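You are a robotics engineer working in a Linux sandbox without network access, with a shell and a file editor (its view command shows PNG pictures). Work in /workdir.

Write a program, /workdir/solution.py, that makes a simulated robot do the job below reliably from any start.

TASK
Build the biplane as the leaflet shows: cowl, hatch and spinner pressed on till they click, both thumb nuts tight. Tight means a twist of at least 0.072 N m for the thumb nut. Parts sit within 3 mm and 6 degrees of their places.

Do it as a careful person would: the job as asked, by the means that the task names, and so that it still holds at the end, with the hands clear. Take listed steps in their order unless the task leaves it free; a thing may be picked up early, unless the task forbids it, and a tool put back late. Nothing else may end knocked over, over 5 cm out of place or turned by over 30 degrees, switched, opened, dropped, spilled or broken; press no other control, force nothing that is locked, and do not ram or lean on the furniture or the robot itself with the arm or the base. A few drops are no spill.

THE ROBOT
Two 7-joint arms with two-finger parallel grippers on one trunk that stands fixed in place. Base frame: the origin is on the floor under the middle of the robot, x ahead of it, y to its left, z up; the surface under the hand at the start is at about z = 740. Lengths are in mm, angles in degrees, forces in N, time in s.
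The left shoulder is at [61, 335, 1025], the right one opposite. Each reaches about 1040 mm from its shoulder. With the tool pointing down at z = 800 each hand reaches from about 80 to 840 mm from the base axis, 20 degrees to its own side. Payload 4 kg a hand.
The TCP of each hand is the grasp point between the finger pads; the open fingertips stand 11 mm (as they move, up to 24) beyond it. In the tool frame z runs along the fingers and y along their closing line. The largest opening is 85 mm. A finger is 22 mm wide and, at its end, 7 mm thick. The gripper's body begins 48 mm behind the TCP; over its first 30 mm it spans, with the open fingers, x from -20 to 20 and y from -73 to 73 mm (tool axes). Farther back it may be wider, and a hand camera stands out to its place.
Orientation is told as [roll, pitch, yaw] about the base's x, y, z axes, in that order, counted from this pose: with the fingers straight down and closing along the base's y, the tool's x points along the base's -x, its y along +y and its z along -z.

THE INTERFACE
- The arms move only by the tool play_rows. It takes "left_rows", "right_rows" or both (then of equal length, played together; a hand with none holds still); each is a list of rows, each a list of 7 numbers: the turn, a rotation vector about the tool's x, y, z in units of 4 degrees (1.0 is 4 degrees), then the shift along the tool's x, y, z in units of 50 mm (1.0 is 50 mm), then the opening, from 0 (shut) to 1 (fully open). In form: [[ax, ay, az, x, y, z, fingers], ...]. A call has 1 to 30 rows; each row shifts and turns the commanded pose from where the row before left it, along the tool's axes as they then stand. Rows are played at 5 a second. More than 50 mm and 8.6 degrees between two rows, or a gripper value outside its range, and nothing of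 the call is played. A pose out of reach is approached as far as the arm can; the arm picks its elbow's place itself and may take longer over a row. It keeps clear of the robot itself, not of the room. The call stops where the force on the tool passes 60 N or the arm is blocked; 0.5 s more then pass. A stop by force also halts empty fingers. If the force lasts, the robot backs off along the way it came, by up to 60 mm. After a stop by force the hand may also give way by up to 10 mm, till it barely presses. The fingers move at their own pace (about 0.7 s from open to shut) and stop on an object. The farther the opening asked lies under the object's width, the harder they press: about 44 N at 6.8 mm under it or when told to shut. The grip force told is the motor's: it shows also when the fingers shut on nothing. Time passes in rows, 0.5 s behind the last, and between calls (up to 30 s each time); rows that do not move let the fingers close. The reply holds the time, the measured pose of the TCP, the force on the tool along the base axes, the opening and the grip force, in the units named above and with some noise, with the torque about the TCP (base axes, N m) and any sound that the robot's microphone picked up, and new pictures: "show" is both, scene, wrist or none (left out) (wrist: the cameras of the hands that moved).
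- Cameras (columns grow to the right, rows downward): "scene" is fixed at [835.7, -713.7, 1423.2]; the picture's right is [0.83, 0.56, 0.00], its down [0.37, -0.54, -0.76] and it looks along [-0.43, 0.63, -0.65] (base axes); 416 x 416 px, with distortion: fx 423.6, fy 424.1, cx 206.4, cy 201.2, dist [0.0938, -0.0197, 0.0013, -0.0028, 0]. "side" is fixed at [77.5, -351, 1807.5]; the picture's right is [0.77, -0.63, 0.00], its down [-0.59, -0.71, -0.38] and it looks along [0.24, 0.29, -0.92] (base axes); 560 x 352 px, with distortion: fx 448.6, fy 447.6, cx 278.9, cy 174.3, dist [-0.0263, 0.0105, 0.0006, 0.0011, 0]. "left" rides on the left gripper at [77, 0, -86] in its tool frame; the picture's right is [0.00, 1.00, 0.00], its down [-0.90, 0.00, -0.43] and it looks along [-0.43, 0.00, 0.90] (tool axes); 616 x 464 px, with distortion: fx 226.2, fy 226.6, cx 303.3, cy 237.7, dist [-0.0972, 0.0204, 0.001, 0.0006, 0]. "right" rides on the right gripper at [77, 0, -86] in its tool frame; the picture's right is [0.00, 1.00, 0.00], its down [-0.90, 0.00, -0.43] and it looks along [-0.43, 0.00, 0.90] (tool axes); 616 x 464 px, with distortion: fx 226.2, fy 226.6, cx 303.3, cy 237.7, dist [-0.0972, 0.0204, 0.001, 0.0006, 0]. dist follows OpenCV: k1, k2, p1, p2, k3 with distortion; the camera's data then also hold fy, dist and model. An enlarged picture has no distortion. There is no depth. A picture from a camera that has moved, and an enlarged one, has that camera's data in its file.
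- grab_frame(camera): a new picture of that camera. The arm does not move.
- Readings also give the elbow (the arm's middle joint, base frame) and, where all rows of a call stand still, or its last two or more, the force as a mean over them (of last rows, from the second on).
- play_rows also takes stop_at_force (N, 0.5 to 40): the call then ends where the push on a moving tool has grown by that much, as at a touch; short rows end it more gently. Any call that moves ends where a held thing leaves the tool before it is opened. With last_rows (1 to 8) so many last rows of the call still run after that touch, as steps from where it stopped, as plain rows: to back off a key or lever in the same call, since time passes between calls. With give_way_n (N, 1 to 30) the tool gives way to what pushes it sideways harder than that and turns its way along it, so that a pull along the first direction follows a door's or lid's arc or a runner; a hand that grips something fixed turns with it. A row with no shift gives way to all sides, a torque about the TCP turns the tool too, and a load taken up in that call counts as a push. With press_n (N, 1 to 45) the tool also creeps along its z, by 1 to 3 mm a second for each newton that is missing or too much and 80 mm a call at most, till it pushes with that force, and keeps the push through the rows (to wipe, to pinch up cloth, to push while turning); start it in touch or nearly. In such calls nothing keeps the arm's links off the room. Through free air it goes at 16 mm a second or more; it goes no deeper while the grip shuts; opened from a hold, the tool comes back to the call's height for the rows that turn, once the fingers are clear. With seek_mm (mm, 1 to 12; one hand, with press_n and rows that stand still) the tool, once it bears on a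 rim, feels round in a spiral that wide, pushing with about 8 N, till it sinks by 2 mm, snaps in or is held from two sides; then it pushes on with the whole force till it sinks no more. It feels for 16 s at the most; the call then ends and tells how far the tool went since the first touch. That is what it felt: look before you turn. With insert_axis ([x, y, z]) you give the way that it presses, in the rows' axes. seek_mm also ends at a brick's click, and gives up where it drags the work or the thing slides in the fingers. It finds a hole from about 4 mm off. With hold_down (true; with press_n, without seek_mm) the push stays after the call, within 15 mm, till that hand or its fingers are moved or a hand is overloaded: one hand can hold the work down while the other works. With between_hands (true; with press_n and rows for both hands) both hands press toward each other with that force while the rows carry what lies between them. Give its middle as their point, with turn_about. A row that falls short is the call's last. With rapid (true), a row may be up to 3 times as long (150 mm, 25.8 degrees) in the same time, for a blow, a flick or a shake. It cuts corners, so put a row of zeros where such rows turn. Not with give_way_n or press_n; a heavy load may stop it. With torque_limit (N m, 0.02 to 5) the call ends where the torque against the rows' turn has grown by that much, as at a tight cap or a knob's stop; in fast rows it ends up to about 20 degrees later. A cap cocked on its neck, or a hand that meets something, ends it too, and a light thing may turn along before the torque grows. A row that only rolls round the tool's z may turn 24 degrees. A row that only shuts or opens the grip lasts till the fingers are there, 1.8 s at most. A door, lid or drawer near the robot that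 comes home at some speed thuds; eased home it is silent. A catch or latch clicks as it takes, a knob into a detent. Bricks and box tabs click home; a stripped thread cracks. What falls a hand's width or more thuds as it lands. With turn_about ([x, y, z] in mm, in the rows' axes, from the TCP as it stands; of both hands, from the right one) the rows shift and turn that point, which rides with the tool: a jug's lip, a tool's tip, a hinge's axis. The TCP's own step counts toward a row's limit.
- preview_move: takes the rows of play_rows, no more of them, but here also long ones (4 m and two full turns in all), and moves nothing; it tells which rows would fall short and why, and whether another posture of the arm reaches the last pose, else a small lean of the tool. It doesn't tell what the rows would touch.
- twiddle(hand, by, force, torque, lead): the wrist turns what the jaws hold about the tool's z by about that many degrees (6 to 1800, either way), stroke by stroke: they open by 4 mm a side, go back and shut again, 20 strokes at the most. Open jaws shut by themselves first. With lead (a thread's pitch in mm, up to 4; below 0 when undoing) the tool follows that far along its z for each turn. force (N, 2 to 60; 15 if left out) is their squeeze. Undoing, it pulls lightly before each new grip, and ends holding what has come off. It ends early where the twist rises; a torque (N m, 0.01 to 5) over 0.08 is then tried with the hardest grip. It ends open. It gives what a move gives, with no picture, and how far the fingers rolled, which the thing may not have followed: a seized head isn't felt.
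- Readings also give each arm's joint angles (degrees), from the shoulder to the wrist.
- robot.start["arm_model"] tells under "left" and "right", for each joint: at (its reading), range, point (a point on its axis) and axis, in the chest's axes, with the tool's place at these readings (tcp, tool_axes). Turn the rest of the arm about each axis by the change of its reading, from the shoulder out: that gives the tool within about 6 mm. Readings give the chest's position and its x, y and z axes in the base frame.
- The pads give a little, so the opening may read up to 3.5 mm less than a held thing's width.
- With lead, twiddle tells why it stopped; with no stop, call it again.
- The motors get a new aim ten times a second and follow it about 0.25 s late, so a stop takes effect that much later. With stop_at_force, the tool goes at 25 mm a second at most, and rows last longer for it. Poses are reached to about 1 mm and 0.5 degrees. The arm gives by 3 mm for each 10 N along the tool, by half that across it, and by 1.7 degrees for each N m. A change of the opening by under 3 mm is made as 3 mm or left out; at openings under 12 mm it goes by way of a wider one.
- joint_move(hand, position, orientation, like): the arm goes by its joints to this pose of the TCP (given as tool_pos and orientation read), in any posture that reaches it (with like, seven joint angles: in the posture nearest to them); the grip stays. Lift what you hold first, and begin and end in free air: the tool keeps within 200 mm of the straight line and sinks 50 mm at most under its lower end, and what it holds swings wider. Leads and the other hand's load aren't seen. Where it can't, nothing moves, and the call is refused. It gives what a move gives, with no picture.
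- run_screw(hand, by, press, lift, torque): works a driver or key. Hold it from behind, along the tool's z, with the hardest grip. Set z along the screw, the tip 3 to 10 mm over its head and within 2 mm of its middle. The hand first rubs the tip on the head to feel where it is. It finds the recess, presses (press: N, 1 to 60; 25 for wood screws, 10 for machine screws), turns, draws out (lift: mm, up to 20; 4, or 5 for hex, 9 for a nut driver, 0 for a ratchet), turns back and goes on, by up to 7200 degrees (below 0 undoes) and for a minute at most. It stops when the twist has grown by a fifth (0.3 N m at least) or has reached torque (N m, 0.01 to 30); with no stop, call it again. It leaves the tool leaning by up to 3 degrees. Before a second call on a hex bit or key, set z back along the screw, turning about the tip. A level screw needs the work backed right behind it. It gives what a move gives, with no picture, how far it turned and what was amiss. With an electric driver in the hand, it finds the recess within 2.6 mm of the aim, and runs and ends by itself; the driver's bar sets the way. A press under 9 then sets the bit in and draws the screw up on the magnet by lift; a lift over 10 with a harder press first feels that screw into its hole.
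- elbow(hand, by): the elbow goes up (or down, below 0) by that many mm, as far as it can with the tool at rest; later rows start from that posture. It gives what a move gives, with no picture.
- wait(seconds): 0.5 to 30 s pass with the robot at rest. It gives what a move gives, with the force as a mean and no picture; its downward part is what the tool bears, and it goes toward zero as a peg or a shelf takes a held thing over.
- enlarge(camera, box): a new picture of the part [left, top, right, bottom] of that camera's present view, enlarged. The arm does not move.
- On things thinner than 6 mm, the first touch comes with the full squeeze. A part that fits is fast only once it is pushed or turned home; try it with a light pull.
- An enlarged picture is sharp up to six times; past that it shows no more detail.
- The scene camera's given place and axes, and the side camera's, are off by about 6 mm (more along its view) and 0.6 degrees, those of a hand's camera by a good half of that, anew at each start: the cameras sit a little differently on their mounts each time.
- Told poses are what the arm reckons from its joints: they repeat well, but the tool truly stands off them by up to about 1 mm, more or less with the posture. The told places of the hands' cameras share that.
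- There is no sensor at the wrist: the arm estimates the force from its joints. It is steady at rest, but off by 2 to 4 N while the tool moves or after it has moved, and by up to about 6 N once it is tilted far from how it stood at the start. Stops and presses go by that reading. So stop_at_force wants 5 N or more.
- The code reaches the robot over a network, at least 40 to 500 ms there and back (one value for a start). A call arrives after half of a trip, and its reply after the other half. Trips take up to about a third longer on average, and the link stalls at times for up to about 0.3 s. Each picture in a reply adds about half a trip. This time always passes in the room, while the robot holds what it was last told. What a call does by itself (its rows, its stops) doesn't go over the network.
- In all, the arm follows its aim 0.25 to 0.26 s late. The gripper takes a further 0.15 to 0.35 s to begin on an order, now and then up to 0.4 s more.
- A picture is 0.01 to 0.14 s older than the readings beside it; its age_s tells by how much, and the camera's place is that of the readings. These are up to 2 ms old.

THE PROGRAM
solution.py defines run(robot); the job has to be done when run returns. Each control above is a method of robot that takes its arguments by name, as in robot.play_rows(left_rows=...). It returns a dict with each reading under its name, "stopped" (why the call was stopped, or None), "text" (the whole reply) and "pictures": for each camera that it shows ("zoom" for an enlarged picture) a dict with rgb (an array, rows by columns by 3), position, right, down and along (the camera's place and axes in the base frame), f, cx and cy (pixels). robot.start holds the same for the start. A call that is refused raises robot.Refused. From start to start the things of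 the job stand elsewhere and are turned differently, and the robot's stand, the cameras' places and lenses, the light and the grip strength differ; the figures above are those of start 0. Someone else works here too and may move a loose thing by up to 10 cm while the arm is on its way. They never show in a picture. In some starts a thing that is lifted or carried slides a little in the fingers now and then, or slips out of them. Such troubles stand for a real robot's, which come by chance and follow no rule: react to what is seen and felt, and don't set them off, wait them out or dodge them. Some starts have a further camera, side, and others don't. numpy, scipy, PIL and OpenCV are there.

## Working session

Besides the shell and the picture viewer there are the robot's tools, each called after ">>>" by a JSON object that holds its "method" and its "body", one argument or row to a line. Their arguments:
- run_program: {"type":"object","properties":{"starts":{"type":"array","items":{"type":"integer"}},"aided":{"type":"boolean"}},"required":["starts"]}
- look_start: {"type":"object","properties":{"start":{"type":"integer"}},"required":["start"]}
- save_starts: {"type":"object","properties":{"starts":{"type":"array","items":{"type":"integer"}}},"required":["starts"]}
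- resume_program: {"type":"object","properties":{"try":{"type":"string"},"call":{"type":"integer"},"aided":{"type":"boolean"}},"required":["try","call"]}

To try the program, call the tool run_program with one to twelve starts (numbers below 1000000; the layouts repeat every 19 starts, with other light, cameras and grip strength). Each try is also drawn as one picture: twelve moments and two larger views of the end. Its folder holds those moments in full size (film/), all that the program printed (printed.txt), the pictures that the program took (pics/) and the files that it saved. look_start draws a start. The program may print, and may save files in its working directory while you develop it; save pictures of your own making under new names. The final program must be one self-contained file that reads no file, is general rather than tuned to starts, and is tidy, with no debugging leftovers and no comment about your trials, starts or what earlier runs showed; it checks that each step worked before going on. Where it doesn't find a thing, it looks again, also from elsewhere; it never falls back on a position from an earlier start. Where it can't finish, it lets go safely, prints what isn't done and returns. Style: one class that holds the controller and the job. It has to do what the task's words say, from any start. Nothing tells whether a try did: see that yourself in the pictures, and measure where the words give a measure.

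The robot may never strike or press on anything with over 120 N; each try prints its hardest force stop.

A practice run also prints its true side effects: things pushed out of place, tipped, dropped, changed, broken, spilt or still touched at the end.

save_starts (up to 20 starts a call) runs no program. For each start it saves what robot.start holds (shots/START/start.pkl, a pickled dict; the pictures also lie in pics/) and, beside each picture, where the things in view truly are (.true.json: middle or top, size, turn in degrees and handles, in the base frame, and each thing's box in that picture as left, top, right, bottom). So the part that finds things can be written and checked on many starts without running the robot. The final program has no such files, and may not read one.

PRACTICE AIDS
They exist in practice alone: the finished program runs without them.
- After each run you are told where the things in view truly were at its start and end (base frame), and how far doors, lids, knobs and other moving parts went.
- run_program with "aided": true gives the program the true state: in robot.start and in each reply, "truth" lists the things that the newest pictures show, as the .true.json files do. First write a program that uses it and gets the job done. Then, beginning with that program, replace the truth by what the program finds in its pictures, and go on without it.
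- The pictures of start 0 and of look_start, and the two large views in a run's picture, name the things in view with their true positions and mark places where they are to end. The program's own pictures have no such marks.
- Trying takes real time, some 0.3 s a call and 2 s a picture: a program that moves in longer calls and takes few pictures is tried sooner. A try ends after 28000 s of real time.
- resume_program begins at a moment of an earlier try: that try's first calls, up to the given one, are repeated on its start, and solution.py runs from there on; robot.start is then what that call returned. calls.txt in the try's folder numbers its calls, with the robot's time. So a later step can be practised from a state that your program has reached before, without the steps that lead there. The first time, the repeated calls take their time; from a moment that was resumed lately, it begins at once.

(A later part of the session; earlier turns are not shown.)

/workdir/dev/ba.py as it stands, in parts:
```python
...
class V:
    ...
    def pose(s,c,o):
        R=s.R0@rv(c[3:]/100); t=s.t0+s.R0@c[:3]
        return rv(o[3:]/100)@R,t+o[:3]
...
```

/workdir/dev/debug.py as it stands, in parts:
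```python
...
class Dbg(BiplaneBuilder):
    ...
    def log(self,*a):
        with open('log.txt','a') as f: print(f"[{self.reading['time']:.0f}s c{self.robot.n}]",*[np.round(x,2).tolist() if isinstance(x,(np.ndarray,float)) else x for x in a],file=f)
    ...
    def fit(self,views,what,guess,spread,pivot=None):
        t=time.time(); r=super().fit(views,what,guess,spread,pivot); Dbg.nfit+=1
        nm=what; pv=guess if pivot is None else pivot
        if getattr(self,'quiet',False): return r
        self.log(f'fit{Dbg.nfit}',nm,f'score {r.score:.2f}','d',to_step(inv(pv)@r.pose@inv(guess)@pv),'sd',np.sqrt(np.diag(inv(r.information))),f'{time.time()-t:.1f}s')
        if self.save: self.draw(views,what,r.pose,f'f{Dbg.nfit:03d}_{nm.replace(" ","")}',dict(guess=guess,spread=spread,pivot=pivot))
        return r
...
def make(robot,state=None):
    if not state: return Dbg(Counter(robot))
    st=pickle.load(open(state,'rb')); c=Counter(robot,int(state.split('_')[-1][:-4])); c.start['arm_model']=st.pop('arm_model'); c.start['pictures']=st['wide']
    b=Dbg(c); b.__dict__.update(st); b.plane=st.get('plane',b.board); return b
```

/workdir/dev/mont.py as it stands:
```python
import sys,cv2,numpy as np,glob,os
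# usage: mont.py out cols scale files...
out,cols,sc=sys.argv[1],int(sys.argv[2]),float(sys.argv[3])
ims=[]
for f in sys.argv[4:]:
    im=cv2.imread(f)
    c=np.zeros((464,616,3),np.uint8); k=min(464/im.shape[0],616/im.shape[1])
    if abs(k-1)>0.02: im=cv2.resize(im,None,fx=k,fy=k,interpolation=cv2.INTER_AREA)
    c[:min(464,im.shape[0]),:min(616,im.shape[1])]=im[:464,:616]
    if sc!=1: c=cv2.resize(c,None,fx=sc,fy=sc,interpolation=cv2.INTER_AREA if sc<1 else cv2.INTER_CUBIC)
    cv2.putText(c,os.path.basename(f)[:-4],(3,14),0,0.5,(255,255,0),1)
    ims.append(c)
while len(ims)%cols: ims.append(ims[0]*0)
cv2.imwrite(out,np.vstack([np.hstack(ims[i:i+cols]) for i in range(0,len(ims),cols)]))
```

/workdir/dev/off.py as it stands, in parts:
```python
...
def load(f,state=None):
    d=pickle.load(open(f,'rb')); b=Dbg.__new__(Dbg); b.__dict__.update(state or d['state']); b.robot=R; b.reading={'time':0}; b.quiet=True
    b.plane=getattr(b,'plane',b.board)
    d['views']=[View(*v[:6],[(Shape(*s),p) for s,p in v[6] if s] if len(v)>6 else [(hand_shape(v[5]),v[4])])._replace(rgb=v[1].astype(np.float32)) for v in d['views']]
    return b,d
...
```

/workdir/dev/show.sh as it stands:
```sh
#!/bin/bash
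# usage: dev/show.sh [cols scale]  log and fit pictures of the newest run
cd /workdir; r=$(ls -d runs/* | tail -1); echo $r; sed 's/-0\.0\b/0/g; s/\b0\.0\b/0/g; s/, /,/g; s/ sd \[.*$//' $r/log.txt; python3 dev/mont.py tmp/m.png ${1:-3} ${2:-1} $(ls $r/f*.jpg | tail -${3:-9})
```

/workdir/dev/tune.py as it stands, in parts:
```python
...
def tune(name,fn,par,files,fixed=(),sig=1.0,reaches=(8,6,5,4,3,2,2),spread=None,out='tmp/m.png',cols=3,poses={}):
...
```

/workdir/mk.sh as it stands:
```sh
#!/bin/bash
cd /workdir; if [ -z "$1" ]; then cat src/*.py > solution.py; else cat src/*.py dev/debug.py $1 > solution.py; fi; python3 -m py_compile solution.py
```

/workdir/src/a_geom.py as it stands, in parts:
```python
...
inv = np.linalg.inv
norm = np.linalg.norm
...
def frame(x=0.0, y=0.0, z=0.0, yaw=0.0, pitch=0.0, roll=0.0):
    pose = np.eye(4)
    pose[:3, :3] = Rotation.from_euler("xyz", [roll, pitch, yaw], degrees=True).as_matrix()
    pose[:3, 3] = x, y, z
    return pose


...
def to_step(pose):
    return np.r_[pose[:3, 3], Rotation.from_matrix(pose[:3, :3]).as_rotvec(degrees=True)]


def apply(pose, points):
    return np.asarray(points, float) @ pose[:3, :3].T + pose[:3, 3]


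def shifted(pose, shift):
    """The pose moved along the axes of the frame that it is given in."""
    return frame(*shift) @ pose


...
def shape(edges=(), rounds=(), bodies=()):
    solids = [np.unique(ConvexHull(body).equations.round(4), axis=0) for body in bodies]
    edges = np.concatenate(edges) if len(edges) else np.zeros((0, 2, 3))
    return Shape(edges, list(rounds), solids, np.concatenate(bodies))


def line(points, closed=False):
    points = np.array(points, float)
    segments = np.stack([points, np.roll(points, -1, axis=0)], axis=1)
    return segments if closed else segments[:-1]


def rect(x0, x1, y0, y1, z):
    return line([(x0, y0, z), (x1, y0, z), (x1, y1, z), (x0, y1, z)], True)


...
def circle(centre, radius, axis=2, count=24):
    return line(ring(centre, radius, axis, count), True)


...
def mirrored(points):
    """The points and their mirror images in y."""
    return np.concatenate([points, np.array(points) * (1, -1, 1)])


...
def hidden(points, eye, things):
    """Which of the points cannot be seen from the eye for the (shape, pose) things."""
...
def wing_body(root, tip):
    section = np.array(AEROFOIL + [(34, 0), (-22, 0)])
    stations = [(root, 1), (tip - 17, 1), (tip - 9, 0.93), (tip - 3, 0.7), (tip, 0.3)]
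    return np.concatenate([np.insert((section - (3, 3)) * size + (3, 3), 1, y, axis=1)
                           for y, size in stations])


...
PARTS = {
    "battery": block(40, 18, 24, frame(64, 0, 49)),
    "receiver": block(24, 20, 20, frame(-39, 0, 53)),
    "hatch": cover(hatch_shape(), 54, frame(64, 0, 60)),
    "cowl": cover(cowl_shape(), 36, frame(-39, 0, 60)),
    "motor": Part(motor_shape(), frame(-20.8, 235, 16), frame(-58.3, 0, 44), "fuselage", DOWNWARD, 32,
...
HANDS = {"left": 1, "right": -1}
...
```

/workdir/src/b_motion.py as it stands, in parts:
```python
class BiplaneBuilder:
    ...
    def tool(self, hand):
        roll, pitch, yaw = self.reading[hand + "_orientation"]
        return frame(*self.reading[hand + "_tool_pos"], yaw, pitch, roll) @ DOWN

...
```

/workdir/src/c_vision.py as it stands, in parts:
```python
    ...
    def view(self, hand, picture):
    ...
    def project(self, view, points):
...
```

```bash
cd /workdir && dev/show.sh 3 1 9; cat runs/022*/printed.txt | cut -c1-400 | grep -v '^left_\|^chest' | head -60
```

```text
runs/022_start0
[675s c487] PLAN left nut right grip [0,0,4.0,0,0,0] gap 16 10 from [-104.1,-196.36,0.44,0,0,-0.16] 1.3s
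[686s c491] fit1 left nut score 0.36 d [0.72,0.38,0,0,0,-0.02]
[692s c494] fingers right 0 -> 17.3 44.0 F [0.3,-0.8,-1.2]
[699s c499] watch True [99.45,175.71,246.32] [-0.1,-21.8,-114.6]
[700s c501] fit2 upper wing score 1.00 d [0.36,0.08,-0.37,-0.08,0.22,0.08]
[700s c503] fit3 upper wing score 0.87 d [0.42,-0.68,-0.15,-0.08,-0.09,-0.1]
[700s c503] fit4 left nut score 0.30 d [-0.68,0.1,0.47,0,0.47,0]
[711s c511] push 6 stopped left [-0.29,0.04,-7.32] dF [0.5,-0.6,-0.3] w 17.3
[712s c512] rel seat [1.09,0.46,4.49,-0.1,-0.33,0.44]
[712s c512] CHECKPOINT nut on stud call 512
   c513 twiddle {'fingers rolled': '720.0','strokes': '5'}
[760s c513] dz -0.3
[760s c514] fit5 left nut score 0.40 d [-0.06,-0.06,1.19,0.02,0.01,0]
   c515 twiddle {'fingers rolled': '720.0','strokes': '6'}
[821s c515] dz 0.1
[821s c516] fit6 left nut score 0.38 d [-0.15,0.02,0.73,0.03,-0.03,0]
   c517 twiddle {'stopped': 'the twist at the wrist rose to the torque asked for','fingers rolled': '710.0','strokes': '7'}
[888s c517] dz 1.4
[888s c518] fit7 left nut score 0.45 d [-0.16,0.2,-1.35,-0.01,-0.01,-0.01]
time: 760.5
right_tool_pos: [378.7, -39.8, 903.5]
right_orientation: [-0.3, 1.0, -179.3]
right_ft_force: [-0.6, -0.3, -0.3]
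right_mean force: [-0.49, -0.6, -0.77]
right_ft_torque: [0.04, 0.07, -0.19]
right_grip_width: 25.9
right_gripper_force: 0.1
right_joint angles: [32.6, 25.9, -13.8, 102.5, 8.3, 51.5, -49.5]
right_elbow: [217.0, -236.0, 1403.9]
fingers rolled: 720.0
strokes: 5
time: 821.2
right_tool_pos: [377.2, -39.8, 903.6]
right_orientation: [-1.0, 0.9, -179.5]
right_ft_force: [0.2, -0.3, -0.3]
right_mean force: [0.26, -0.39, -0.7]
right_ft_torque: [-0.04, 0.26, -0.09]
right_grip_width: 25.9
right_gripper_force: 0.0
right_joint angles: [53.7, 24.8, 16.0, 104.0, -8.9, 51.0, -33.1]
right_elbow: [170.1, -190.1, 1406.1]
fingers rolled: 720.0
strokes: 6
time: 888.4
right_tool_pos: [376.3, -40.7, 905.0]
right_orientation: [-1.2, 1.1, 177.9]
right_ft_force: [0.4, -0.2, 0.1]
right_mean force: [0.39, -0.2, -0.01]
right_ft_torque: [-0.07, 0.31, -0.06]
right_grip_width: 25.9
right_gripper_force: 0.1
right_joint angles: [54.5, 24.5, 17.0, 104.3, -9.2, 50.9, -35.5]
right_elbow: [167.0, -190.0, 1406.9]
fingers rolled: 710.0
strokes: 7
stopped: the twist at the wrist rose to the torque asked for
```

View /workdir/tmp/m.png

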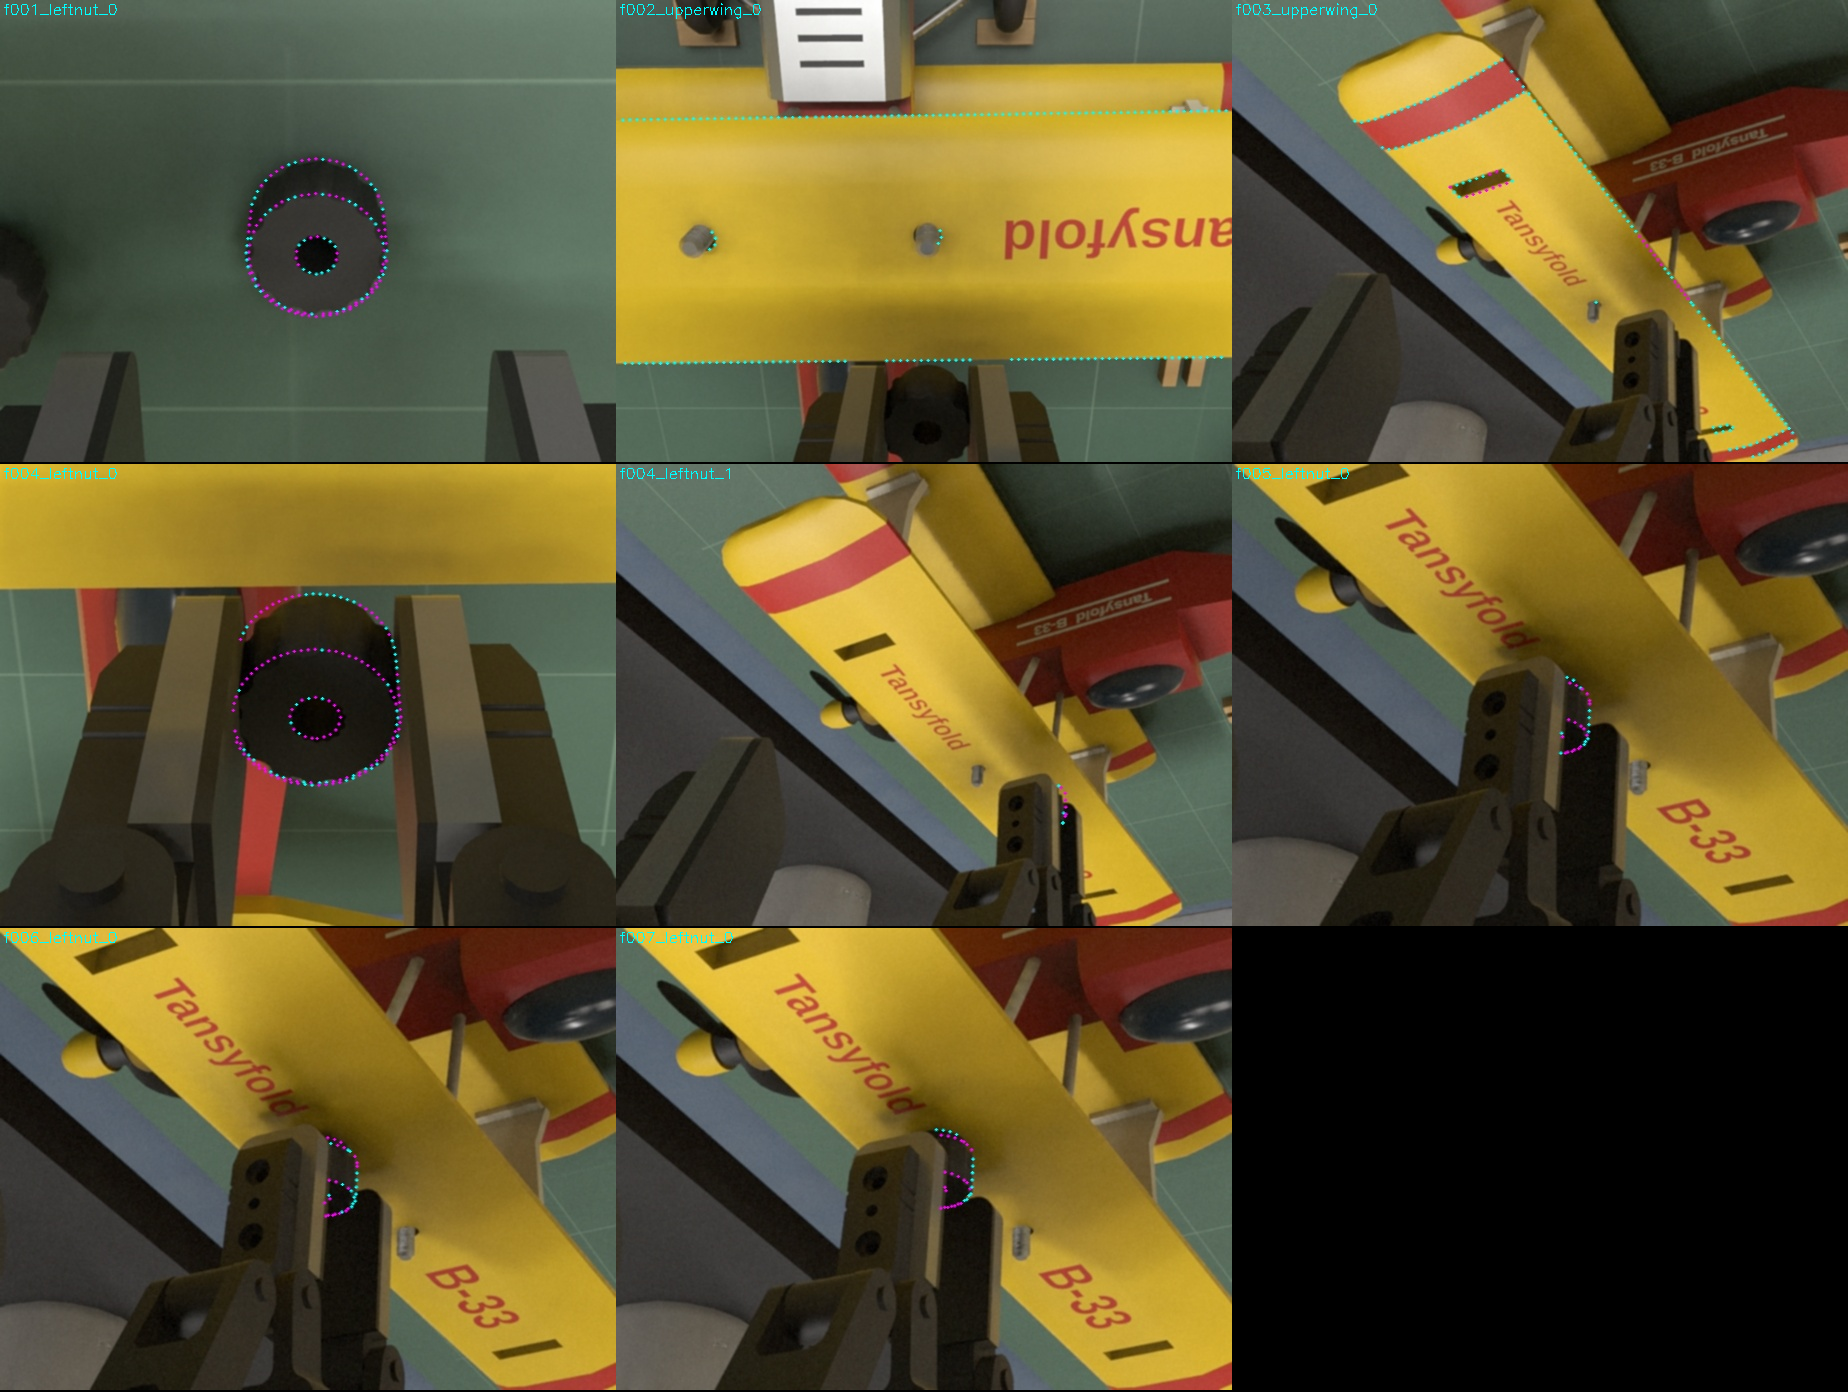

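```bash
cd /workdir && cat > dev/r3.py <<'E'
def run(robot):
    b=make(robot,'/workdir/runs/022_start0/state_512.pkl')
    hand='right'; t0=b.tool(hand)
    def tw(**k):
        b.reading=b.robot.twiddle(hand=hand,**k); b.log(k,'drift',to_step(inv(t0)@b.tool(hand)),'J7',b.reading[hand+'_joint angles'][6])
    b.robot.lasttext=''
    tw(by=1800,force=15,torque=0.1,lead=0.8)
    tw(by=1800,force=15,torque=0.1,lead=0.8)
    r=b.robot.grab_frame(camera='left'); print([t for t in r.get('truth',[]) if 'nut' in t['name']])
    for t in (0.1,0.13,0.16,0.2,0.25,0.3,0.4,0.5,0.7):
        tw(by=90,force=15,torque=t,lead=0.8)
        r=b.robot.grab_frame(camera='left'); print(t,[t for t in r.get('truth',[]) if 'nut' in t['name'] or 'fusel' in t['name']])
        if 'crack' in b.reading['text']: break
E
./mk.sh dev/r3.py
```

```text
(no output)
```

>>> {"method": "resume_program", "body": {
  "try": "runs/022_start0",
  "call": 512,
  "aided": true
}}

```text
start 0: the program ran to its end; ended at 977 s after 21 calls; force stops 0; side effects: none; picture: runs/023_start0/film.png
truly, at the start (base frame, mm): lower wing middle [543.0, 232.0, 768.0], turned -90.0 degrees; lower wing middle [463.0, -361.0, 768.0], turned -90.0 degrees; wing strut middle [476.0, 70.0, 799.0], turned -90.0 degrees; wing strut middle [476.0, -200.0, 799.0], turned -90.0 degrees; upper wing middle [543.0, -305.0, 768.0], turned -90.0 degrees; tailplane middle [464.0, 240.0, 766.0], turned -90.0 degrees; tail fin middle [545.0, 114.0, 781.0], turned -90.0 degrees; micro receiver middle [249.0, 130.0, 762.0], turned 160.0 degrees; two-cell battery middle [358.0, -392.0, 764.0], turned -167.0 degrees; nose motor middle [337.0, 170.0, 768.0], turned -90.0 degrees; small propeller middle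 [359.0, 270.0, 782.0], turned -90.0 degrees; thumb nut middle [276.0, -262.0, 758.0], turned 121.0 degrees; thumb nut middle [285.0, -307.0, 758.0], turned 47.0 degrees; top cowl middle [555.0, 23.0, 761.0], turned -97.0 degrees; canopy hatch middle [378.0, -231.0, 766.0], turned -68.0 degrees; spinner cone middle [319.0, -405.0, 781.0], turned -90.0 degrees
truly, at the end (base frame, mm): lower wing middle [390.0, -15.0, 779.0], turned -113.0 degrees; lower wing middle [330.0, -156.0, 779.0], turned -113.0 degrees; wing strut middle [398.0, 17.0, 822.0], turned -114.0 degrees; wing strut middle [312.0, -184.0, 822.0], turned -113.0 degrees; upper wing middle [360.0, -85.0, 868.0], turned -114.0 degrees; tailplane middle [505.0, -148.0, 814.0], turned -113.0 degrees; tail fin middle [510.0, -150.0, 834.0], turned -113.0 degrees; nose motor middle [282.0, -52.0, 796.0], turned -113.0 degrees; small propeller middle [272.0, -47.0, 795.0], turned -113.0 degrees; thumb nut middle [365.0, -62.0, 878.0], turned 51.0 degrees; thumb nut middle [285.0, -307.0, 758.0], turned 47.0 degrees; top cowl middle [319.0, -68.0, 821.0], turned -113.0 degrees; canopy hatch middle [414.0, -109.0, 826.0], turned -113.0 degrees; spinner cone middle [259.0, -42.0, 795.0], turned -113.0 degrees; biplane fuselage middle [408.0, -107.0, 816.0], turned -113.0 degrees; biplane board middle [408.0, -65.0, 764.0], turned -90.0 degrees
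29.0, 'tilt': 1, 'foot_top_z': [872.0, 885.0]}, {'name': 'thumb nut', 'centre': [285.0, -307.0, 758.0], 'size': [18.0, 18.0, 13.0], 'yaw': 47.0, 'tilt': 0, 'foot_top_z': [752.0, 765.0]}, {'name': 'biplane fuselage', 'centre': [436.0, -65.0, 816.0], 'size': [108.0, 249.0, 128.0], 'yaw': -91.0, 'tilt': 1, 'foot_top_z': [752.0, 881.0]}]
0.25 [{'name': 'thumb nut', 'centre': [379.0, -41.0, 878.0], 'size': [18.0, 18.0, 13.0], 'yaw': 86.0, 'tilt': 0, 'foot_top_z': [872.0, 885.0]}, {'name': 'thumb nut', 'centre': [285.0, -307.0, 758.0], 'size': [18.0, 18.0, 13.0], 'yaw': 47.0, 'tilt': 0, 'foot_top_z': [752.0, 765.0]}, {'name': 'biplane fuselage', 'centre': [437.0, -64.0, 816.0], 'size': [108.0, 249.0, 128.0], 'yaw': -89.0, 'tilt': 0, 'foot_top_z': [752.0, 881.0]}]
0.3 [{'name': 'thumb nut', 'centre': [379.0, -40.0, 879.0], 'size': [18.0, 18.0, 13.0], 'yaw': 80.0, 'tilt': 1, 'foot_top_z': [872.0, 885.0]}, {'name': 'thumb nut', 'centre': [285.0, -307.0, 758.0], 'size': [18.0, 18.0, 13.0], 'yaw': 47.0, 'tilt': 0, 'foot_top_z': [752.0, 765.0]}, {'name': 'biplane fuselage', 'centre': [436.0, -66.0, 816.0], 'size': [108.0, 249.0, 128.0], 'yaw': -91.0, 'tilt': 1, 'foot_top_z': [752.0, 881.0]}]
0.4 [{'name': 'thumb nut', 'centre': [374.0, -49.0, 880.0], 'size': [18.0, 18.0, 13.0], 'yaw': 46.0, 'tilt': 10, 'foot_top_z': [872.0, 888.0]}, {'name': 'thumb nut', 'centre': [285.0, -307.0, 758.0], 'size': [18.0, 18.0, 13.0], 'yaw': 47.0, 'tilt': 0, 'foot_top_z': [752.0, 765.0]}, {'name': 'biplane fuselage', 'centre': [407.0, -105.0, 820.0], 'size': [108.0, 249.0, 128.0], 'yaw': -117.0, 'tilt': 10, 'foot_top_z': [743.0, 897.0]}]
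0.5 [{'name': 'thumb nut', 'centre': [365.0, -62.0, 878.0], 'size': [18.0, 18.0, 13.0], 'yaw': 51.0, 'tilt': 0, 'foot_top_z': [872.0, 885.0]}, {'name': 'thumb nut', 'centre': [285.0, -307.0, 758.0], 'size': [18.0, 18.0, 13.0], 'yaw': 47.0, 'tilt': 0, 'foot_top_z': [752.0, 765.0]}, {'name': 'biplane fuselage', 'centre': [408.0, -107.0, 816.0], 'size': [108.0, 249.0, 128.0], 'yaw': -113.0, 'tilt': 0, 'foot_top_z': [752.0, 880.0]}]
0.7 [{'name': 'thumb nut', 'centre': [365.0, -62.0, 878.0], 'size': [18.0, 18.0, 13.0], 'yaw': 51.0, 'tilt': 0, 'foot_top_z': [872.0, 885.0]}, {'name': 'thumb nut', 'centre': [285.0, -307.0, 758.0], 'size': [18.0, 18.0, 13.0], 'yaw': 47.0, 'tilt': 0, 'foot_top_z': [752.0, 765.0]}, {'name': 'biplane fuselage', 'centre': [408.0, -107.0, 816.0], 'size': [108.0, 249.0, 128.0], 'yaw': -113.0, 'tilt': 0, 'foot_top_z': [752.0, 880.0]}]
```

```bash
cd /workdir && r=runs/023_start0; grep -v grab_frame $r/log.txt | cut -c1-260; cut -c1-520 $r/printed.txt
```

```text
   c513 twiddle {'fingers rolled': '1030.0', 'strokes': '6'}
[776s c513] {'by': 1800, 'force': 15, 'torque': 0.1, 'lead': 0.8} drift [2.31, -0.57, -0.13, 0.31, 0.13, -50.0] J7 -159.7
   c514 twiddle {'fingers rolled': '760.0', 'strokes': '5'}
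[837s c514] {'by': 1800, 'force': 15, 'torque': 0.1, 'lead': 0.8} drift [2.08, -0.58, -2.13, 0.22, 0.65, -10.0] J7 -175.4
   c516 twiddle {'fingers rolled': '90.0', 'strokes': '2'}
[858s c516] {'by': 90, 'force': 15, 'torque': 0.1, 'lead': 0.8} drift [1.28, -0.19, -1.82, -0.24, 1.12, -40.1] J7 -152.3
   c518 twiddle {'fingers rolled': '90.0', 'strokes': '2'}
[872s c518] {'by': 90, 'force': 15, 'torque': 0.13, 'lead': 0.8} drift [0.88, 0.21, -1.61, 0.17, 1.26, -10.2] J7 -170.4
   c520 twiddle {'fingers rolled': '90.0', 'strokes': '2'}
[893s c520] {'by': 90, 'force': 15, 'torque': 0.16, 'lead': 0.8} drift [0.38, -0.2, -1.31, -0.51, 1.54, -40.0] J7 -147.7
   c522 twiddle {'fingers rolled': '90.0', 'strokes': '2'}
[908s c522] {'by': 90, 'force': 15, 'torque': 0.2, 'lead': 0.8} drift [0.28, -0.1, -1.2, 0.08, 1.37, -10.0] J7 -175.3
   c524 twiddle {'stopped': 'the twist at the wrist rose to the torque asked for', 'fingers rolled': '37.0', 'strokes': '2'}
[929s c524] {'by': 90, 'force': 15, 'torque': 0.25, 'lead': 0.8} drift [0.09, -0.0, -1.0, -1.18, 1.48, -84.09] J7 -114.3
   c526 twiddle {'stopped': 'the twist at the wrist rose to the torque asked for', 'fingers rolled': '29.0', 'strokes': '2'}
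[943s c526] {'by': 90, 'force': 15, 'torque': 0.3, 'lead': 0.8} drift [-0.41, -0.41, -1.19, -0.74, 1.52, -44.9] J7 -147.4
   c528 twiddle {'fingers rolled': '90.0', 'strokes': '2'}
[960s c528] {'by': 90, 'force': 15, 'torque': 0.4, 'lead': 0.8} drift [1.0, -3.49, -3.11, -0.25, 1.19, -15.4] J7 -171.1
   c530 twiddle {'stopped': 'the grip shut on nothing'}
[975s c530] {'by': 90, 'force': 15, 'torque': 0.5, 'lead': 0.8} drift [0.43, -3.4, -1.0, -1.1, 0.86, -75.4] J7 -121.1
   c532 twiddle {'stopped': 'the jaws are shut, and hold nothing'}
[977s c532] {'by': 90, 'force': 15, 'torque': 0.7, 'lead': 0.8} drift [0.43, -3.4, -1.0, -1.1, 0.86, -75.4] J7 -121.1
[{'name': 'thumb nut', 'centre': [379.0, -40.0, 879.0], 'size': [18.0, 18.0, 13.0], 'yaw': 130.0, 'tilt': 0, 'foot_top_z': [873.0, 886.0]}, {'name': 'thumb nut', 'centre': [285.0, -307.0, 758.0], 'size': [18.0, 18.0, 13.0], 'yaw': 47.0, 'tilt': 0, 'foot_top_z': [752.0, 765.0]}]
0.1 [{'name': 'thumb nut', 'centre': [379.0, -39.0, 879.0], 'size': [18.0, 18.0, 13.0], 'yaw': 40.0, 'tilt': 0, 'foot_top_z': [873.0, 886.0]}, {'name': 'thumb nut', 'centre': [285.0, -307.0, 758.0], 'size': [18.0, 18.0, 13.0], 'yaw': 47.0, 'tilt': 0, 'foot_top_z': [752.0, 765.0]}, {'name': 'biplane fuselage', 'centre': [436.0, -63.0, 816.0], 'size': [108.0, 249.0, 128.0], 'yaw': -90.0, 'tilt': 0, 'foot_top_z': [752.0, 880.0]}]
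0.13 [{'name': 'thumb nut', 'centre': [379.0, -39.0, 879.0], 'size': [18.0, 18.0, 13.0], 'yaw': -50.0, 'tilt': 0, 'foot_top_z': [872.0, 886.0]}, {'name': 'thumb nut', 'centre': [285.0, -307.0, 758.0], 'size': [18.0, 18.0, 13.0], 'yaw': 47.0, 'tilt': 0, 'foot_top_z': [752.0, 765.0]}, {'name': 'biplane fuselage', 'centre': [436.0, -64.0, 816.0], 'size': [108.0, 249.0, 128.0], 'yaw': -90.0, 'tilt': 0, 'foot_top_z': [752.0, 881.0]}]
0.16 [{'name': 'thumb nut', 'centre': [379.0, -39.0, 879.0], 'size': [18.0, 18.0, 13.0], 'yaw': -140.0, 'tilt': 0, 'foot_top_z': [872.0, 885.0]}, {'name': 'thumb nut', 'centre': [285.0, -307.0, 758.0], 'size': [18.0, 18.0, 13.0], 'yaw': 47.0, 'tilt': 0, 'foot_top_z': [752.0, 765.0]}, {'name': 'biplane fuselage', 'centre': [437.0, -63.0, 816.0], 'size': [108.0, 249.0, 128.0], 'yaw': -90.0, 'tilt': 0, 'foot_top_z': [752.0, 880.0]}]
0.2 [{'name': 'thumb nut', 'centre': [379.0, -39.0, 879.0], 'size': [18.0, 18.0, 13.0], 'yaw': 129.0, 'tilt': 1, 'foot_top_z': [872.0, 885.0]}, {'name': 'thumb nut', 'centre': [285.0, -307.0, 758.0], 'size': [18.0, 18.0, 13.0], 'yaw': 47.0, 'tilt': 0, 'foot_top_z': [752.0, 765.0]}, {'name': 'biplane fuselage', 'centre': [436.0, -65.0, 816.0], 'size': [108.0, 249.0, 128.0], 'yaw': -91.0, 'tilt': 1, 'foot_top_z': [752.0, 881.0]}]
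0.25 [{'name': 'thumb nut', 'centre': [379.0, -41.0, 878.0], 'size': [18.0, 18.0, 13.0], 'yaw': 86.0, 'tilt': 0, 'foot_top_z': [872.0, 885.0]}, {'name': 'thumb nut', 'centre': [285.0, -307.0, 758.0], 'size': [18.0, 18.0, 13.0], 'yaw': 47.0, 'tilt': 0, 'foot_top_z': [752.0, 765.0]}, {'name': 'biplane fuselage', 'centre': [437.0, -64.0, 816.0], 'size': [108.0, 249.0, 128.0], 'yaw': -89.0, 'tilt': 0, 'foot_top_z': [752.0, 881.0]}]
0.3 [{'name': 'thumb nut', 'centre': [379.0, -40.0, 879.0], 'size': [18.0, 18.0, 13.0], 'yaw': 80.0, 'tilt': 1, 'foot_top_z': [872.0, 885.0]}, {'name': 'thumb nut', 'centre': [285.0, -307.0, 758.0], 'size': [18.0, 18.0, 13.0], 'yaw': 47.0, 'tilt': 0, 'foot_top_z': [752.0, 765.0]}, {'name': 'biplane fuselage', 'centre': [436.0, -66.0, 816.0], 'size': [108.0, 249.0, 128.0], 'yaw': -91.0, 'tilt': 1, 'foot_top_z': [752.0, 881.0]}]
0.4 [{'name': 'thumb nut', 'centre': [374.0, -49.0, 880.0], 'size': [18.0, 18.0, 13.0], 'yaw': 46.0, 'tilt': 10, 'foot_top_z': [872.0, 888.0]}, {'name': 'thumb nut', 'centre': [285.0, -307.0, 758.0], 'size': [18.0, 18.0, 13.0], 'yaw': 47.0, 'tilt': 0, 'foot_top_z': [752.0, 765.0]}, {'name': 'biplane fuselage', 'centre': [407.0, -105.0, 820.0], 'size': [108.0, 249.0, 128.0], 'yaw': -117.0, 'tilt': 10, 'foot_top_z': [743.0, 897.0]}]
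0.5 [{'name': 'thumb nut', 'centre': [365.0, -62.0, 878.0], 'size': [18.0, 18.0, 13.0], 'yaw': 51.0, 'tilt': 0, 'foot_top_z': [872.0, 885.0]}, {'name': 'thumb nut', 'centre': [285.0, -307.0, 758.0], 'size': [18.0, 18.0, 13.0], 'yaw': 47.0, 'tilt': 0, 'foot_top_z': [752.0, 765.0]}, {'name': 'biplane fuselage', 'centre': [408.0, -107.0, 816.0], 'size': [108.0, 249.0, 128.0], 'yaw': -113.0, 'tilt': 0, 'foot_top_z': [752.0, 880.0]}]
0.7 [{'name': 'thumb nut', 'centre': [365.0, -62.0, 878.0], 'size': [18.0, 18.0, 13.0], 'yaw': 51.0, 'tilt': 0, 'foot_top_z': [872.0, 885.0]}, {'name': 'thumb nut', 'centre': [285.0, -307.0, 758.0], 'size': [18.0, 18.0, 13.0], 'yaw': 47.0, 'tilt': 0, 'foot_top_z': [752.0, 765.0]}, {'name': 'biplane fuselage', 'centre': [408.0, -107.0, 816.0], 'size': [108.0, 249.0, 128.0], 'yaw': -113.0, 'tilt': 0, 'foot_top_z': [752.0, 880.0]}]
```

```bash
cd /workdir
python3 dev/mont.py tmp/m.png 5 0.62 $(for i in 1 3 4 6 7 8 9 10 11 12 13 15 16 17 18; do cp shots/$i/pics/000_right.png tmp/s$i.png; echo tmp/s$i.png; done)
```

```text
(no output)
```

View /workdir/tmp/m.png

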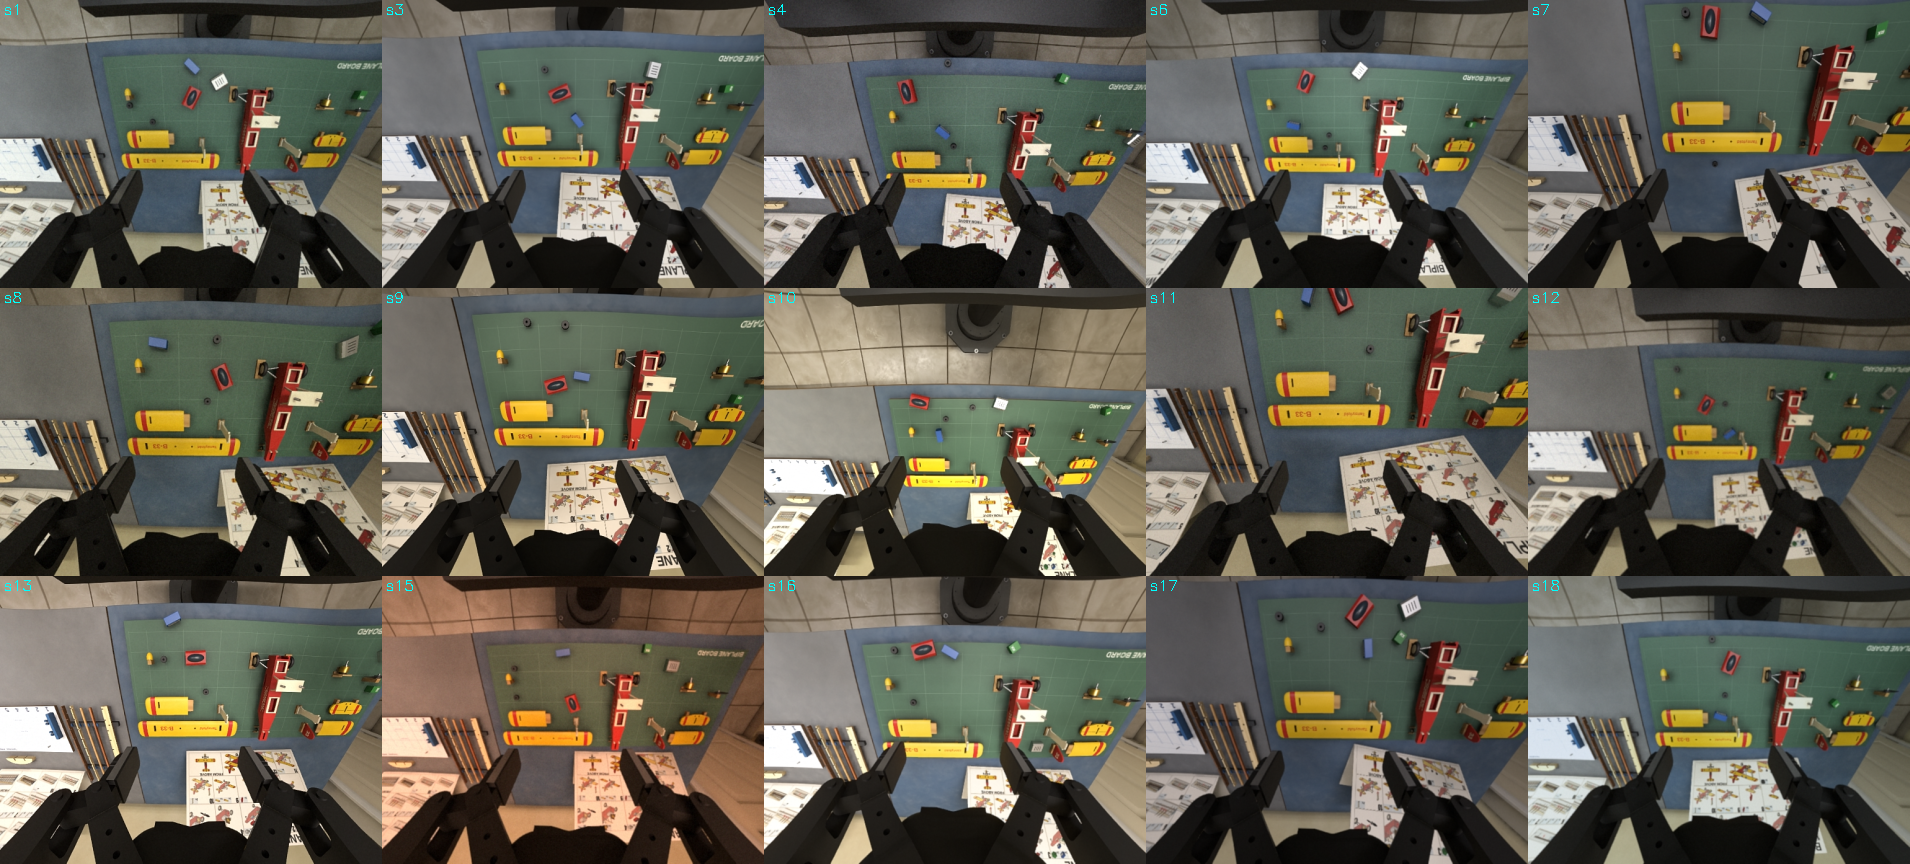

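```bash
cd /workdir && cat > tmp/a.py <<'E'
exec(open('/workdir/dev/off.py').read())
import json
np.set_printoptions(suppress=True,precision=2,linewidth=150)
BXY={0:(380,-65),1:(430,-15),12:(430,-15),17:(430,-15),18:(430,-15),2:(430,-65),9:(430,-65),3:(430,35),14:(430,35),4:(430,135),13:(430,135),5:(380,35),11:(380,35),6:(480,35),8:(480,35),15:(480,35),16:(480,35),7:(430,85),10:(580,35)}
def off(i):
    r=type('R',(),{})(); r.start=pickle.load(open(f'shots/{i}/start.pkl','rb')); r.n=0; b=Dbg(r); b.quiet=True
    b.board=b.plane=frame(*BXY[i],752); b.poses={n:b.board@p.stand for n,p in PARTS.items() if p.stand is not None}
    return b
if __name__=='__main__':
  S={}
  for i in range(19):
    b=off(i); truth={t['name']+str(t['centre']):t for h in HANDS for t in json.load(open(f'shots/{i}/pics/000_{h}.true.json'))['things']}
    for h in HANDS:
        v=b.view(h,b.wide[h]); f=b.fit([v],'fuselage',b.board,(4,4,3,.6,.6,1)); 
        if f.score<.5: continue
        v=v._replace(camera=b.board@inv(f.pose)@v.camera)
        L=np.log(v.rgb+4); C=np.stack([L[...,0]-L[...,1],L[...,2]-L[...,1],L[...,1]],-1)
        def at(P):
            P=np.array(P,float).reshape(-1,3); P=P[~hidden(P,v.camera[:3,3],v.hands)]; q=b.project(v,P).round().astype(int); q=q[((q>2)&(q<(612,460))).all(1)]; return C[q[:,1],q[:,0]]
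        g=np.stack(np.meshgrid(np.arange(-140,200,10),np.arange(-400,400,10),[0]),-1).reshape(-1,3); m=np.median(at(apply(b.board,g)),0)
        def add(n,P):
            c=at(P)
            if len(c): S.setdefault(n,[]).append(np.median(c,0)-m)
        add('table',apply(b.board,[(-172,y,-12) for y in range(-400,400,20)]+[(x,y,-12) for x in range(-150,200,20) for y in(-430,)]))
        add('strut',apply(b.board,[(97+x,s*135,z) for s in(1,-1) for x in(-4,0,4) for z in (30,40,50,60)]))
        add('gold',apply(b.board,[(-38+x,235+y,24) for x in(-3,0,3) for y in(-4,0,4)]))
        add('wood',apply(b.board,[(-50+x,s*58,8) for x in(-18,18) for s in(1,-1)]))
        add('fin',apply(b.board,[(163+x,178.6,z) for x in(-5,0,5) for z in(18,22)]))
        add('yellow',apply(b.board,[(165,y,20) for y in range(-330,-150,10)]))
        for t in truth.values():
            if t['name'] in('micro receiver','two-cell battery','thumb nut','top cowl','canopy hatch'): add(t['name'],[np.array(t['centre'])+(x,y,0) for x in(-5,0,5) for y in(-5,0,5)])
  for n,a in S.items(): a=np.array(a); print(n,len(a),np.percentile(a,50,0),np.percentile(a,5,0),np.percentile(a,95,0))
E
cp tmp/a.py dev/shots.py; python3 tmp/a.py
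```

```text
table 38 [ 0.08  0.32 -0.05] [ 0.06  0.3  -0.11] [ 0.09  0.33 -0.02]
strut 38 [ 0.28 -0.08  0.13] [ 0.26 -0.13  0.03] [ 0.29 -0.05  0.2 ]
gold 36 [ 0.32 -0.35  0.49] [ 0.26 -0.62  0.14] [ 0.38 -0.19  0.64]
wood 38 [ 0.38 -0.15  0.26] [ 0.36 -0.18  0.1 ] [ 0.42 -0.1   0.33]
fin 37 [ 1.13 -0.24 -0.97] [ 0.88 -0.3  -1.54] [ 1.51 -0.14 -0.47]
yellow 38 [ 0.43 -1.26  0.57] [ 0.26 -1.38  0.48] [ 0.45 -0.83  0.7 ]
micro receiver 36 [-0.25 -0.3   0.21] [-0.47 -0.53 -0.3 ] [-0.04 -0.09  0.46]
two-cell battery 36 [-0.1   0.62 -0.07] [-0.28  0.43 -0.25] [0.07 0.71 0.27]
thumb nut 69 [ 0.19  0.13 -0.59] [ 0.15  0.05 -0.97] [ 0.22  0.18 -0.17]
top cowl 35 [0.23 0.15 0.44] [ 0.19  0.04 -0.22] [0.25 0.23 0.8 ]
canopy hatch 36 [ 0.15  0.24 -0.48] [ 0.09  0.22 -0.71] [ 0.18  0.27 -0.32]
```

```bash
cd /workdir && cp -r src tmp/src_v1 && cat > tmp/a.py <<'E'
exec(open('/workdir/dev/off.py').read())
np.set_printoptions(suppress=True,precision=2,linewidth=170)
fs=sorted(glob.glob('runs/019*/f*.pkl')+glob.glob('runs/02[012]*/f*.pkl')+glob.glob('runs/01[2357]*/f*.pkl'))
def shrink(b,v,pose,lim,gamma):
    pm=v.lens[0]/norm(pose[:3,3]-v.camera[:3,3]); k=min(1,lim/pm); rgb=v.rgb
    if k<.95:
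        rgb=cv2.GaussianBlur(cv2.resize(rgb,None,fx=k,fy=k,interpolation=cv2.INTER_AREA),(0,0),.5); fx,fy,cx,cy,d=v.lens; v=v._replace(lens=(fx*k,fy*k,(cx+.5)*k-.5,(cy+.5)*k-.5,d))
    return v._replace(rgb=(255*(np.maximum(rgb,0)/255)**gamma).astype(np.float32))
for f in fs:
    try: b,d=load(f)
    except Exception as e: continue
    w=d['what']
    if w not in PARTS or len(d['views'])<1 or 'wing' in w or w=='tailplane': continue
    out=[]
    for lim,g in((99,1),(3.5,1),(3.5,.6)):
        vs=[shrink(b,v,d['pose'],lim,g) for v in d['views']]
        r=b.fit(vs,w,d['pose'],d['spread'],d['pivot'])
        bad=[b.fit(vs,w,shifted(d['pose'],s),d['spread'],d['pivot']).score for s in((16,0,0),(0,16,0),(-14,-12,0))]
        out.append(f'{r.score:.2f}/{max(bad):.2f}')
    print(f[5:8],f[16:-4],*out)
E
python3 tmp/a.py
```

```text
012 f001_battery 0.70/0.36 0.94/0.35 0.93/0.36
012 f002_battery 0.73/0.35 0.69/0.33 0.83/0.37
012 f004_battery 0.95/0.57 0.95/0.56 0.96/0.56
012 f005_receiver 0.65/0.31 0.96/0.38 0.96/0.42
012 f006_receiver 0.79/0.17 0.88/0.24 0.89/0.29
012 f008_receiver 0.80/0.19 0.97/0.43 0.98/0.45
012 f009_hatch 0.92/0.34 0.93/0.38 0.96/0.41
012 f010_hatch 0.79/0.35 0.79/0.31 0.81/0.32
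012 f012_hatch 0.87/0.36 0.87/0.36 0.87/0.37
012 f013_cowl 0.91/0.41 0.91/0.33 0.89/0.34
012 f014_cowl 0.71/0.28 0.84/0.33 0.82/0.30
012 f016_cowl 0.98/0.34 0.98/0.37 0.98/0.37
013 f001_cowl 0.92/0.40 0.93/0.36 0.93/0.36
013 f002_cowl 0.93/0.35 0.93/0.42 0.95/0.37
013 f004_cowl 0.97/0.30 0.97/0.37 0.97/0.36
013 f005_motor 0.86/0.21 0.89/0.23 0.92/0.24
013 f006_motor 0.90/0.26 0.87/0.26 0.80/0.37
013 f008_motor 0.95/0.25 0.95/0.28 0.96/0.28
015 f001_propeller 0.83/0.24 0.88/0.33 0.89/0.35
015 f002_propeller 0.79/0.16 0.87/0.19 0.90/0.21
015 f003_motor 0.94/0.20 0.94/0.20 0.96/0.24
015 f004_propeller 0.87/0.28 0.88/0.29 0.91/0.36
017 f001_spinner 0.79/0.23 1.00/0.37 1.00/0.37
017 f002_spinner 0.36/0.03 0.88/0.24 0.83/0.31
017 f003_motor 0.65/0.20 0.71/0.25 0.71/0.27
017 f004_spinner 0.85/0.16 0.98/0.18 0.96/0.18
017 f009_fin 0.77/0.50 0.82/0.54 0.80/0.55
017 f010_fin 0.58/0.30 0.66/0.36 0.70/0.41
017 f012_fin 0.82/0.51 0.84/0.59 0.77/0.59
019 f001_fin 0.74/0.46 0.80/0.48 0.77/0.48
019 f004_fin 0.89/0.30 0.91/0.35 0.88/0.33
019 f007_fin 0.83/0.28 0.82/0.32 0.84/0.31
020 f001_leftstrut 0.84/0.43 0.83/0.41 0.83/0.41
020 f004_leftstrut 0.85/0.31 0.85/0.31 0.85/0.29
020 f007_leftstrut 0.87/0.25 0.89/0.26 0.87/0.26
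020 f008_rightstrut 0.92/0.41 0.88/0.43 0.88/0.41
020 f011_rightstrut 0.81/0.40 0.81/0.40 0.79/0.40
020 f014_rightstrut 0.96/0.30 0.96/0.35 0.95/0.34
022 f001_leftnut 0.37/0.10 0.72/0.18 0.73/0.19
022 f004_leftnut 0.32/0.15 0.60/0.22 0.66/0.43
022 f005_leftnut 0.38/0.36 0.34/0.32 0.50/0.43
022 f006_leftnut 0.40/0.33 0.37/0.42 0.46/0.47
022 f007_leftnut 0.37/0.33 0.46/0.43 0.62/0.33
```

```bash
cd /workdir && cat > tmp/a.py <<'E'
exec(open('/workdir/dev/tune.py').read())
def foil(p): return [(p.le,p.lz),(-22.5,p.z1),(-19,p.z2),(-13,p.z3),(-4,p.z4),(8,p.z5),(21,p.z6),(p.te,p.tz)]
def up(p):
    A=foil(p); ribs=[line([(x,y,z) for x,z in A]) for y in (p.r0,p.r1)]
    half=ribs+[rect(-p.sx,p.sx,p.s0,p.s1,p.sz),circle((0,24,p.sz),p.hr,count=12),line([(p.te,0,p.tz),(p.te,146,p.tz)]),line([(p.le,0,p.lz),(p.le,146,p.lz)])]
    return shape([mirrored(np.concatenate(half))],bodies=[mirrored(wing_body(0,165))*(.97,1,.9)])
par=dict(le=-24,lz=2.3,z1=4.6,z2=6.6,z3=7.7,z4=8,z5=7.8,z6=5.6,te=34,tz=2,r0=134.4,r1=148.4,sx=10.9,s0=104.7,s1=111.3,sz=8,hr=2.55)
fs=sorted(glob.glob('runs/021*/f*_upperwing.pkl')+glob.glob('runs/022*/f*_upperwing.pkl'))
tune('upper wing',up,par,fs,fixed=('sz',),reaches=(3,3,2,2,2),spread=(2,2,2,1,1,1))
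E
python3 tmp/a.py
```

```text
le=-24.05 lz=3.49 z1=4.97 z2=6.96 z3=8.01 z4=7.98 z5=8.23 z6=5.93 te=34.16 tz=2.46 r0=134.19 r1=148.16 sx=10.84 s0=104.87 s1=111.39 hr=2.66
scores [1.   0.93 0.97 1.   0.99 1.   0.94]
0 board [ 158.   -240.07   12.1    -0.1    -0.25   -0.01] tool [-0.66  6.61 61.44]
1 board [-54.82   2.26 137.97   0.39   0.38  -0.09] tool [-0.72  5.29 16.72]
2 board [  0.81   1.93 112.55   0.03  -0.3    0.55] tool [-0.91  4.94 61.17]
3 board [  0.95   2.23 112.81  -0.04   0.31   0.6 ] tool [ 28.06 -23.32  52.14]
4 board [  1.34   1.58 112.44  -0.1   -0.16   0.61] tool [-136.21  -15.29  198.37]
```

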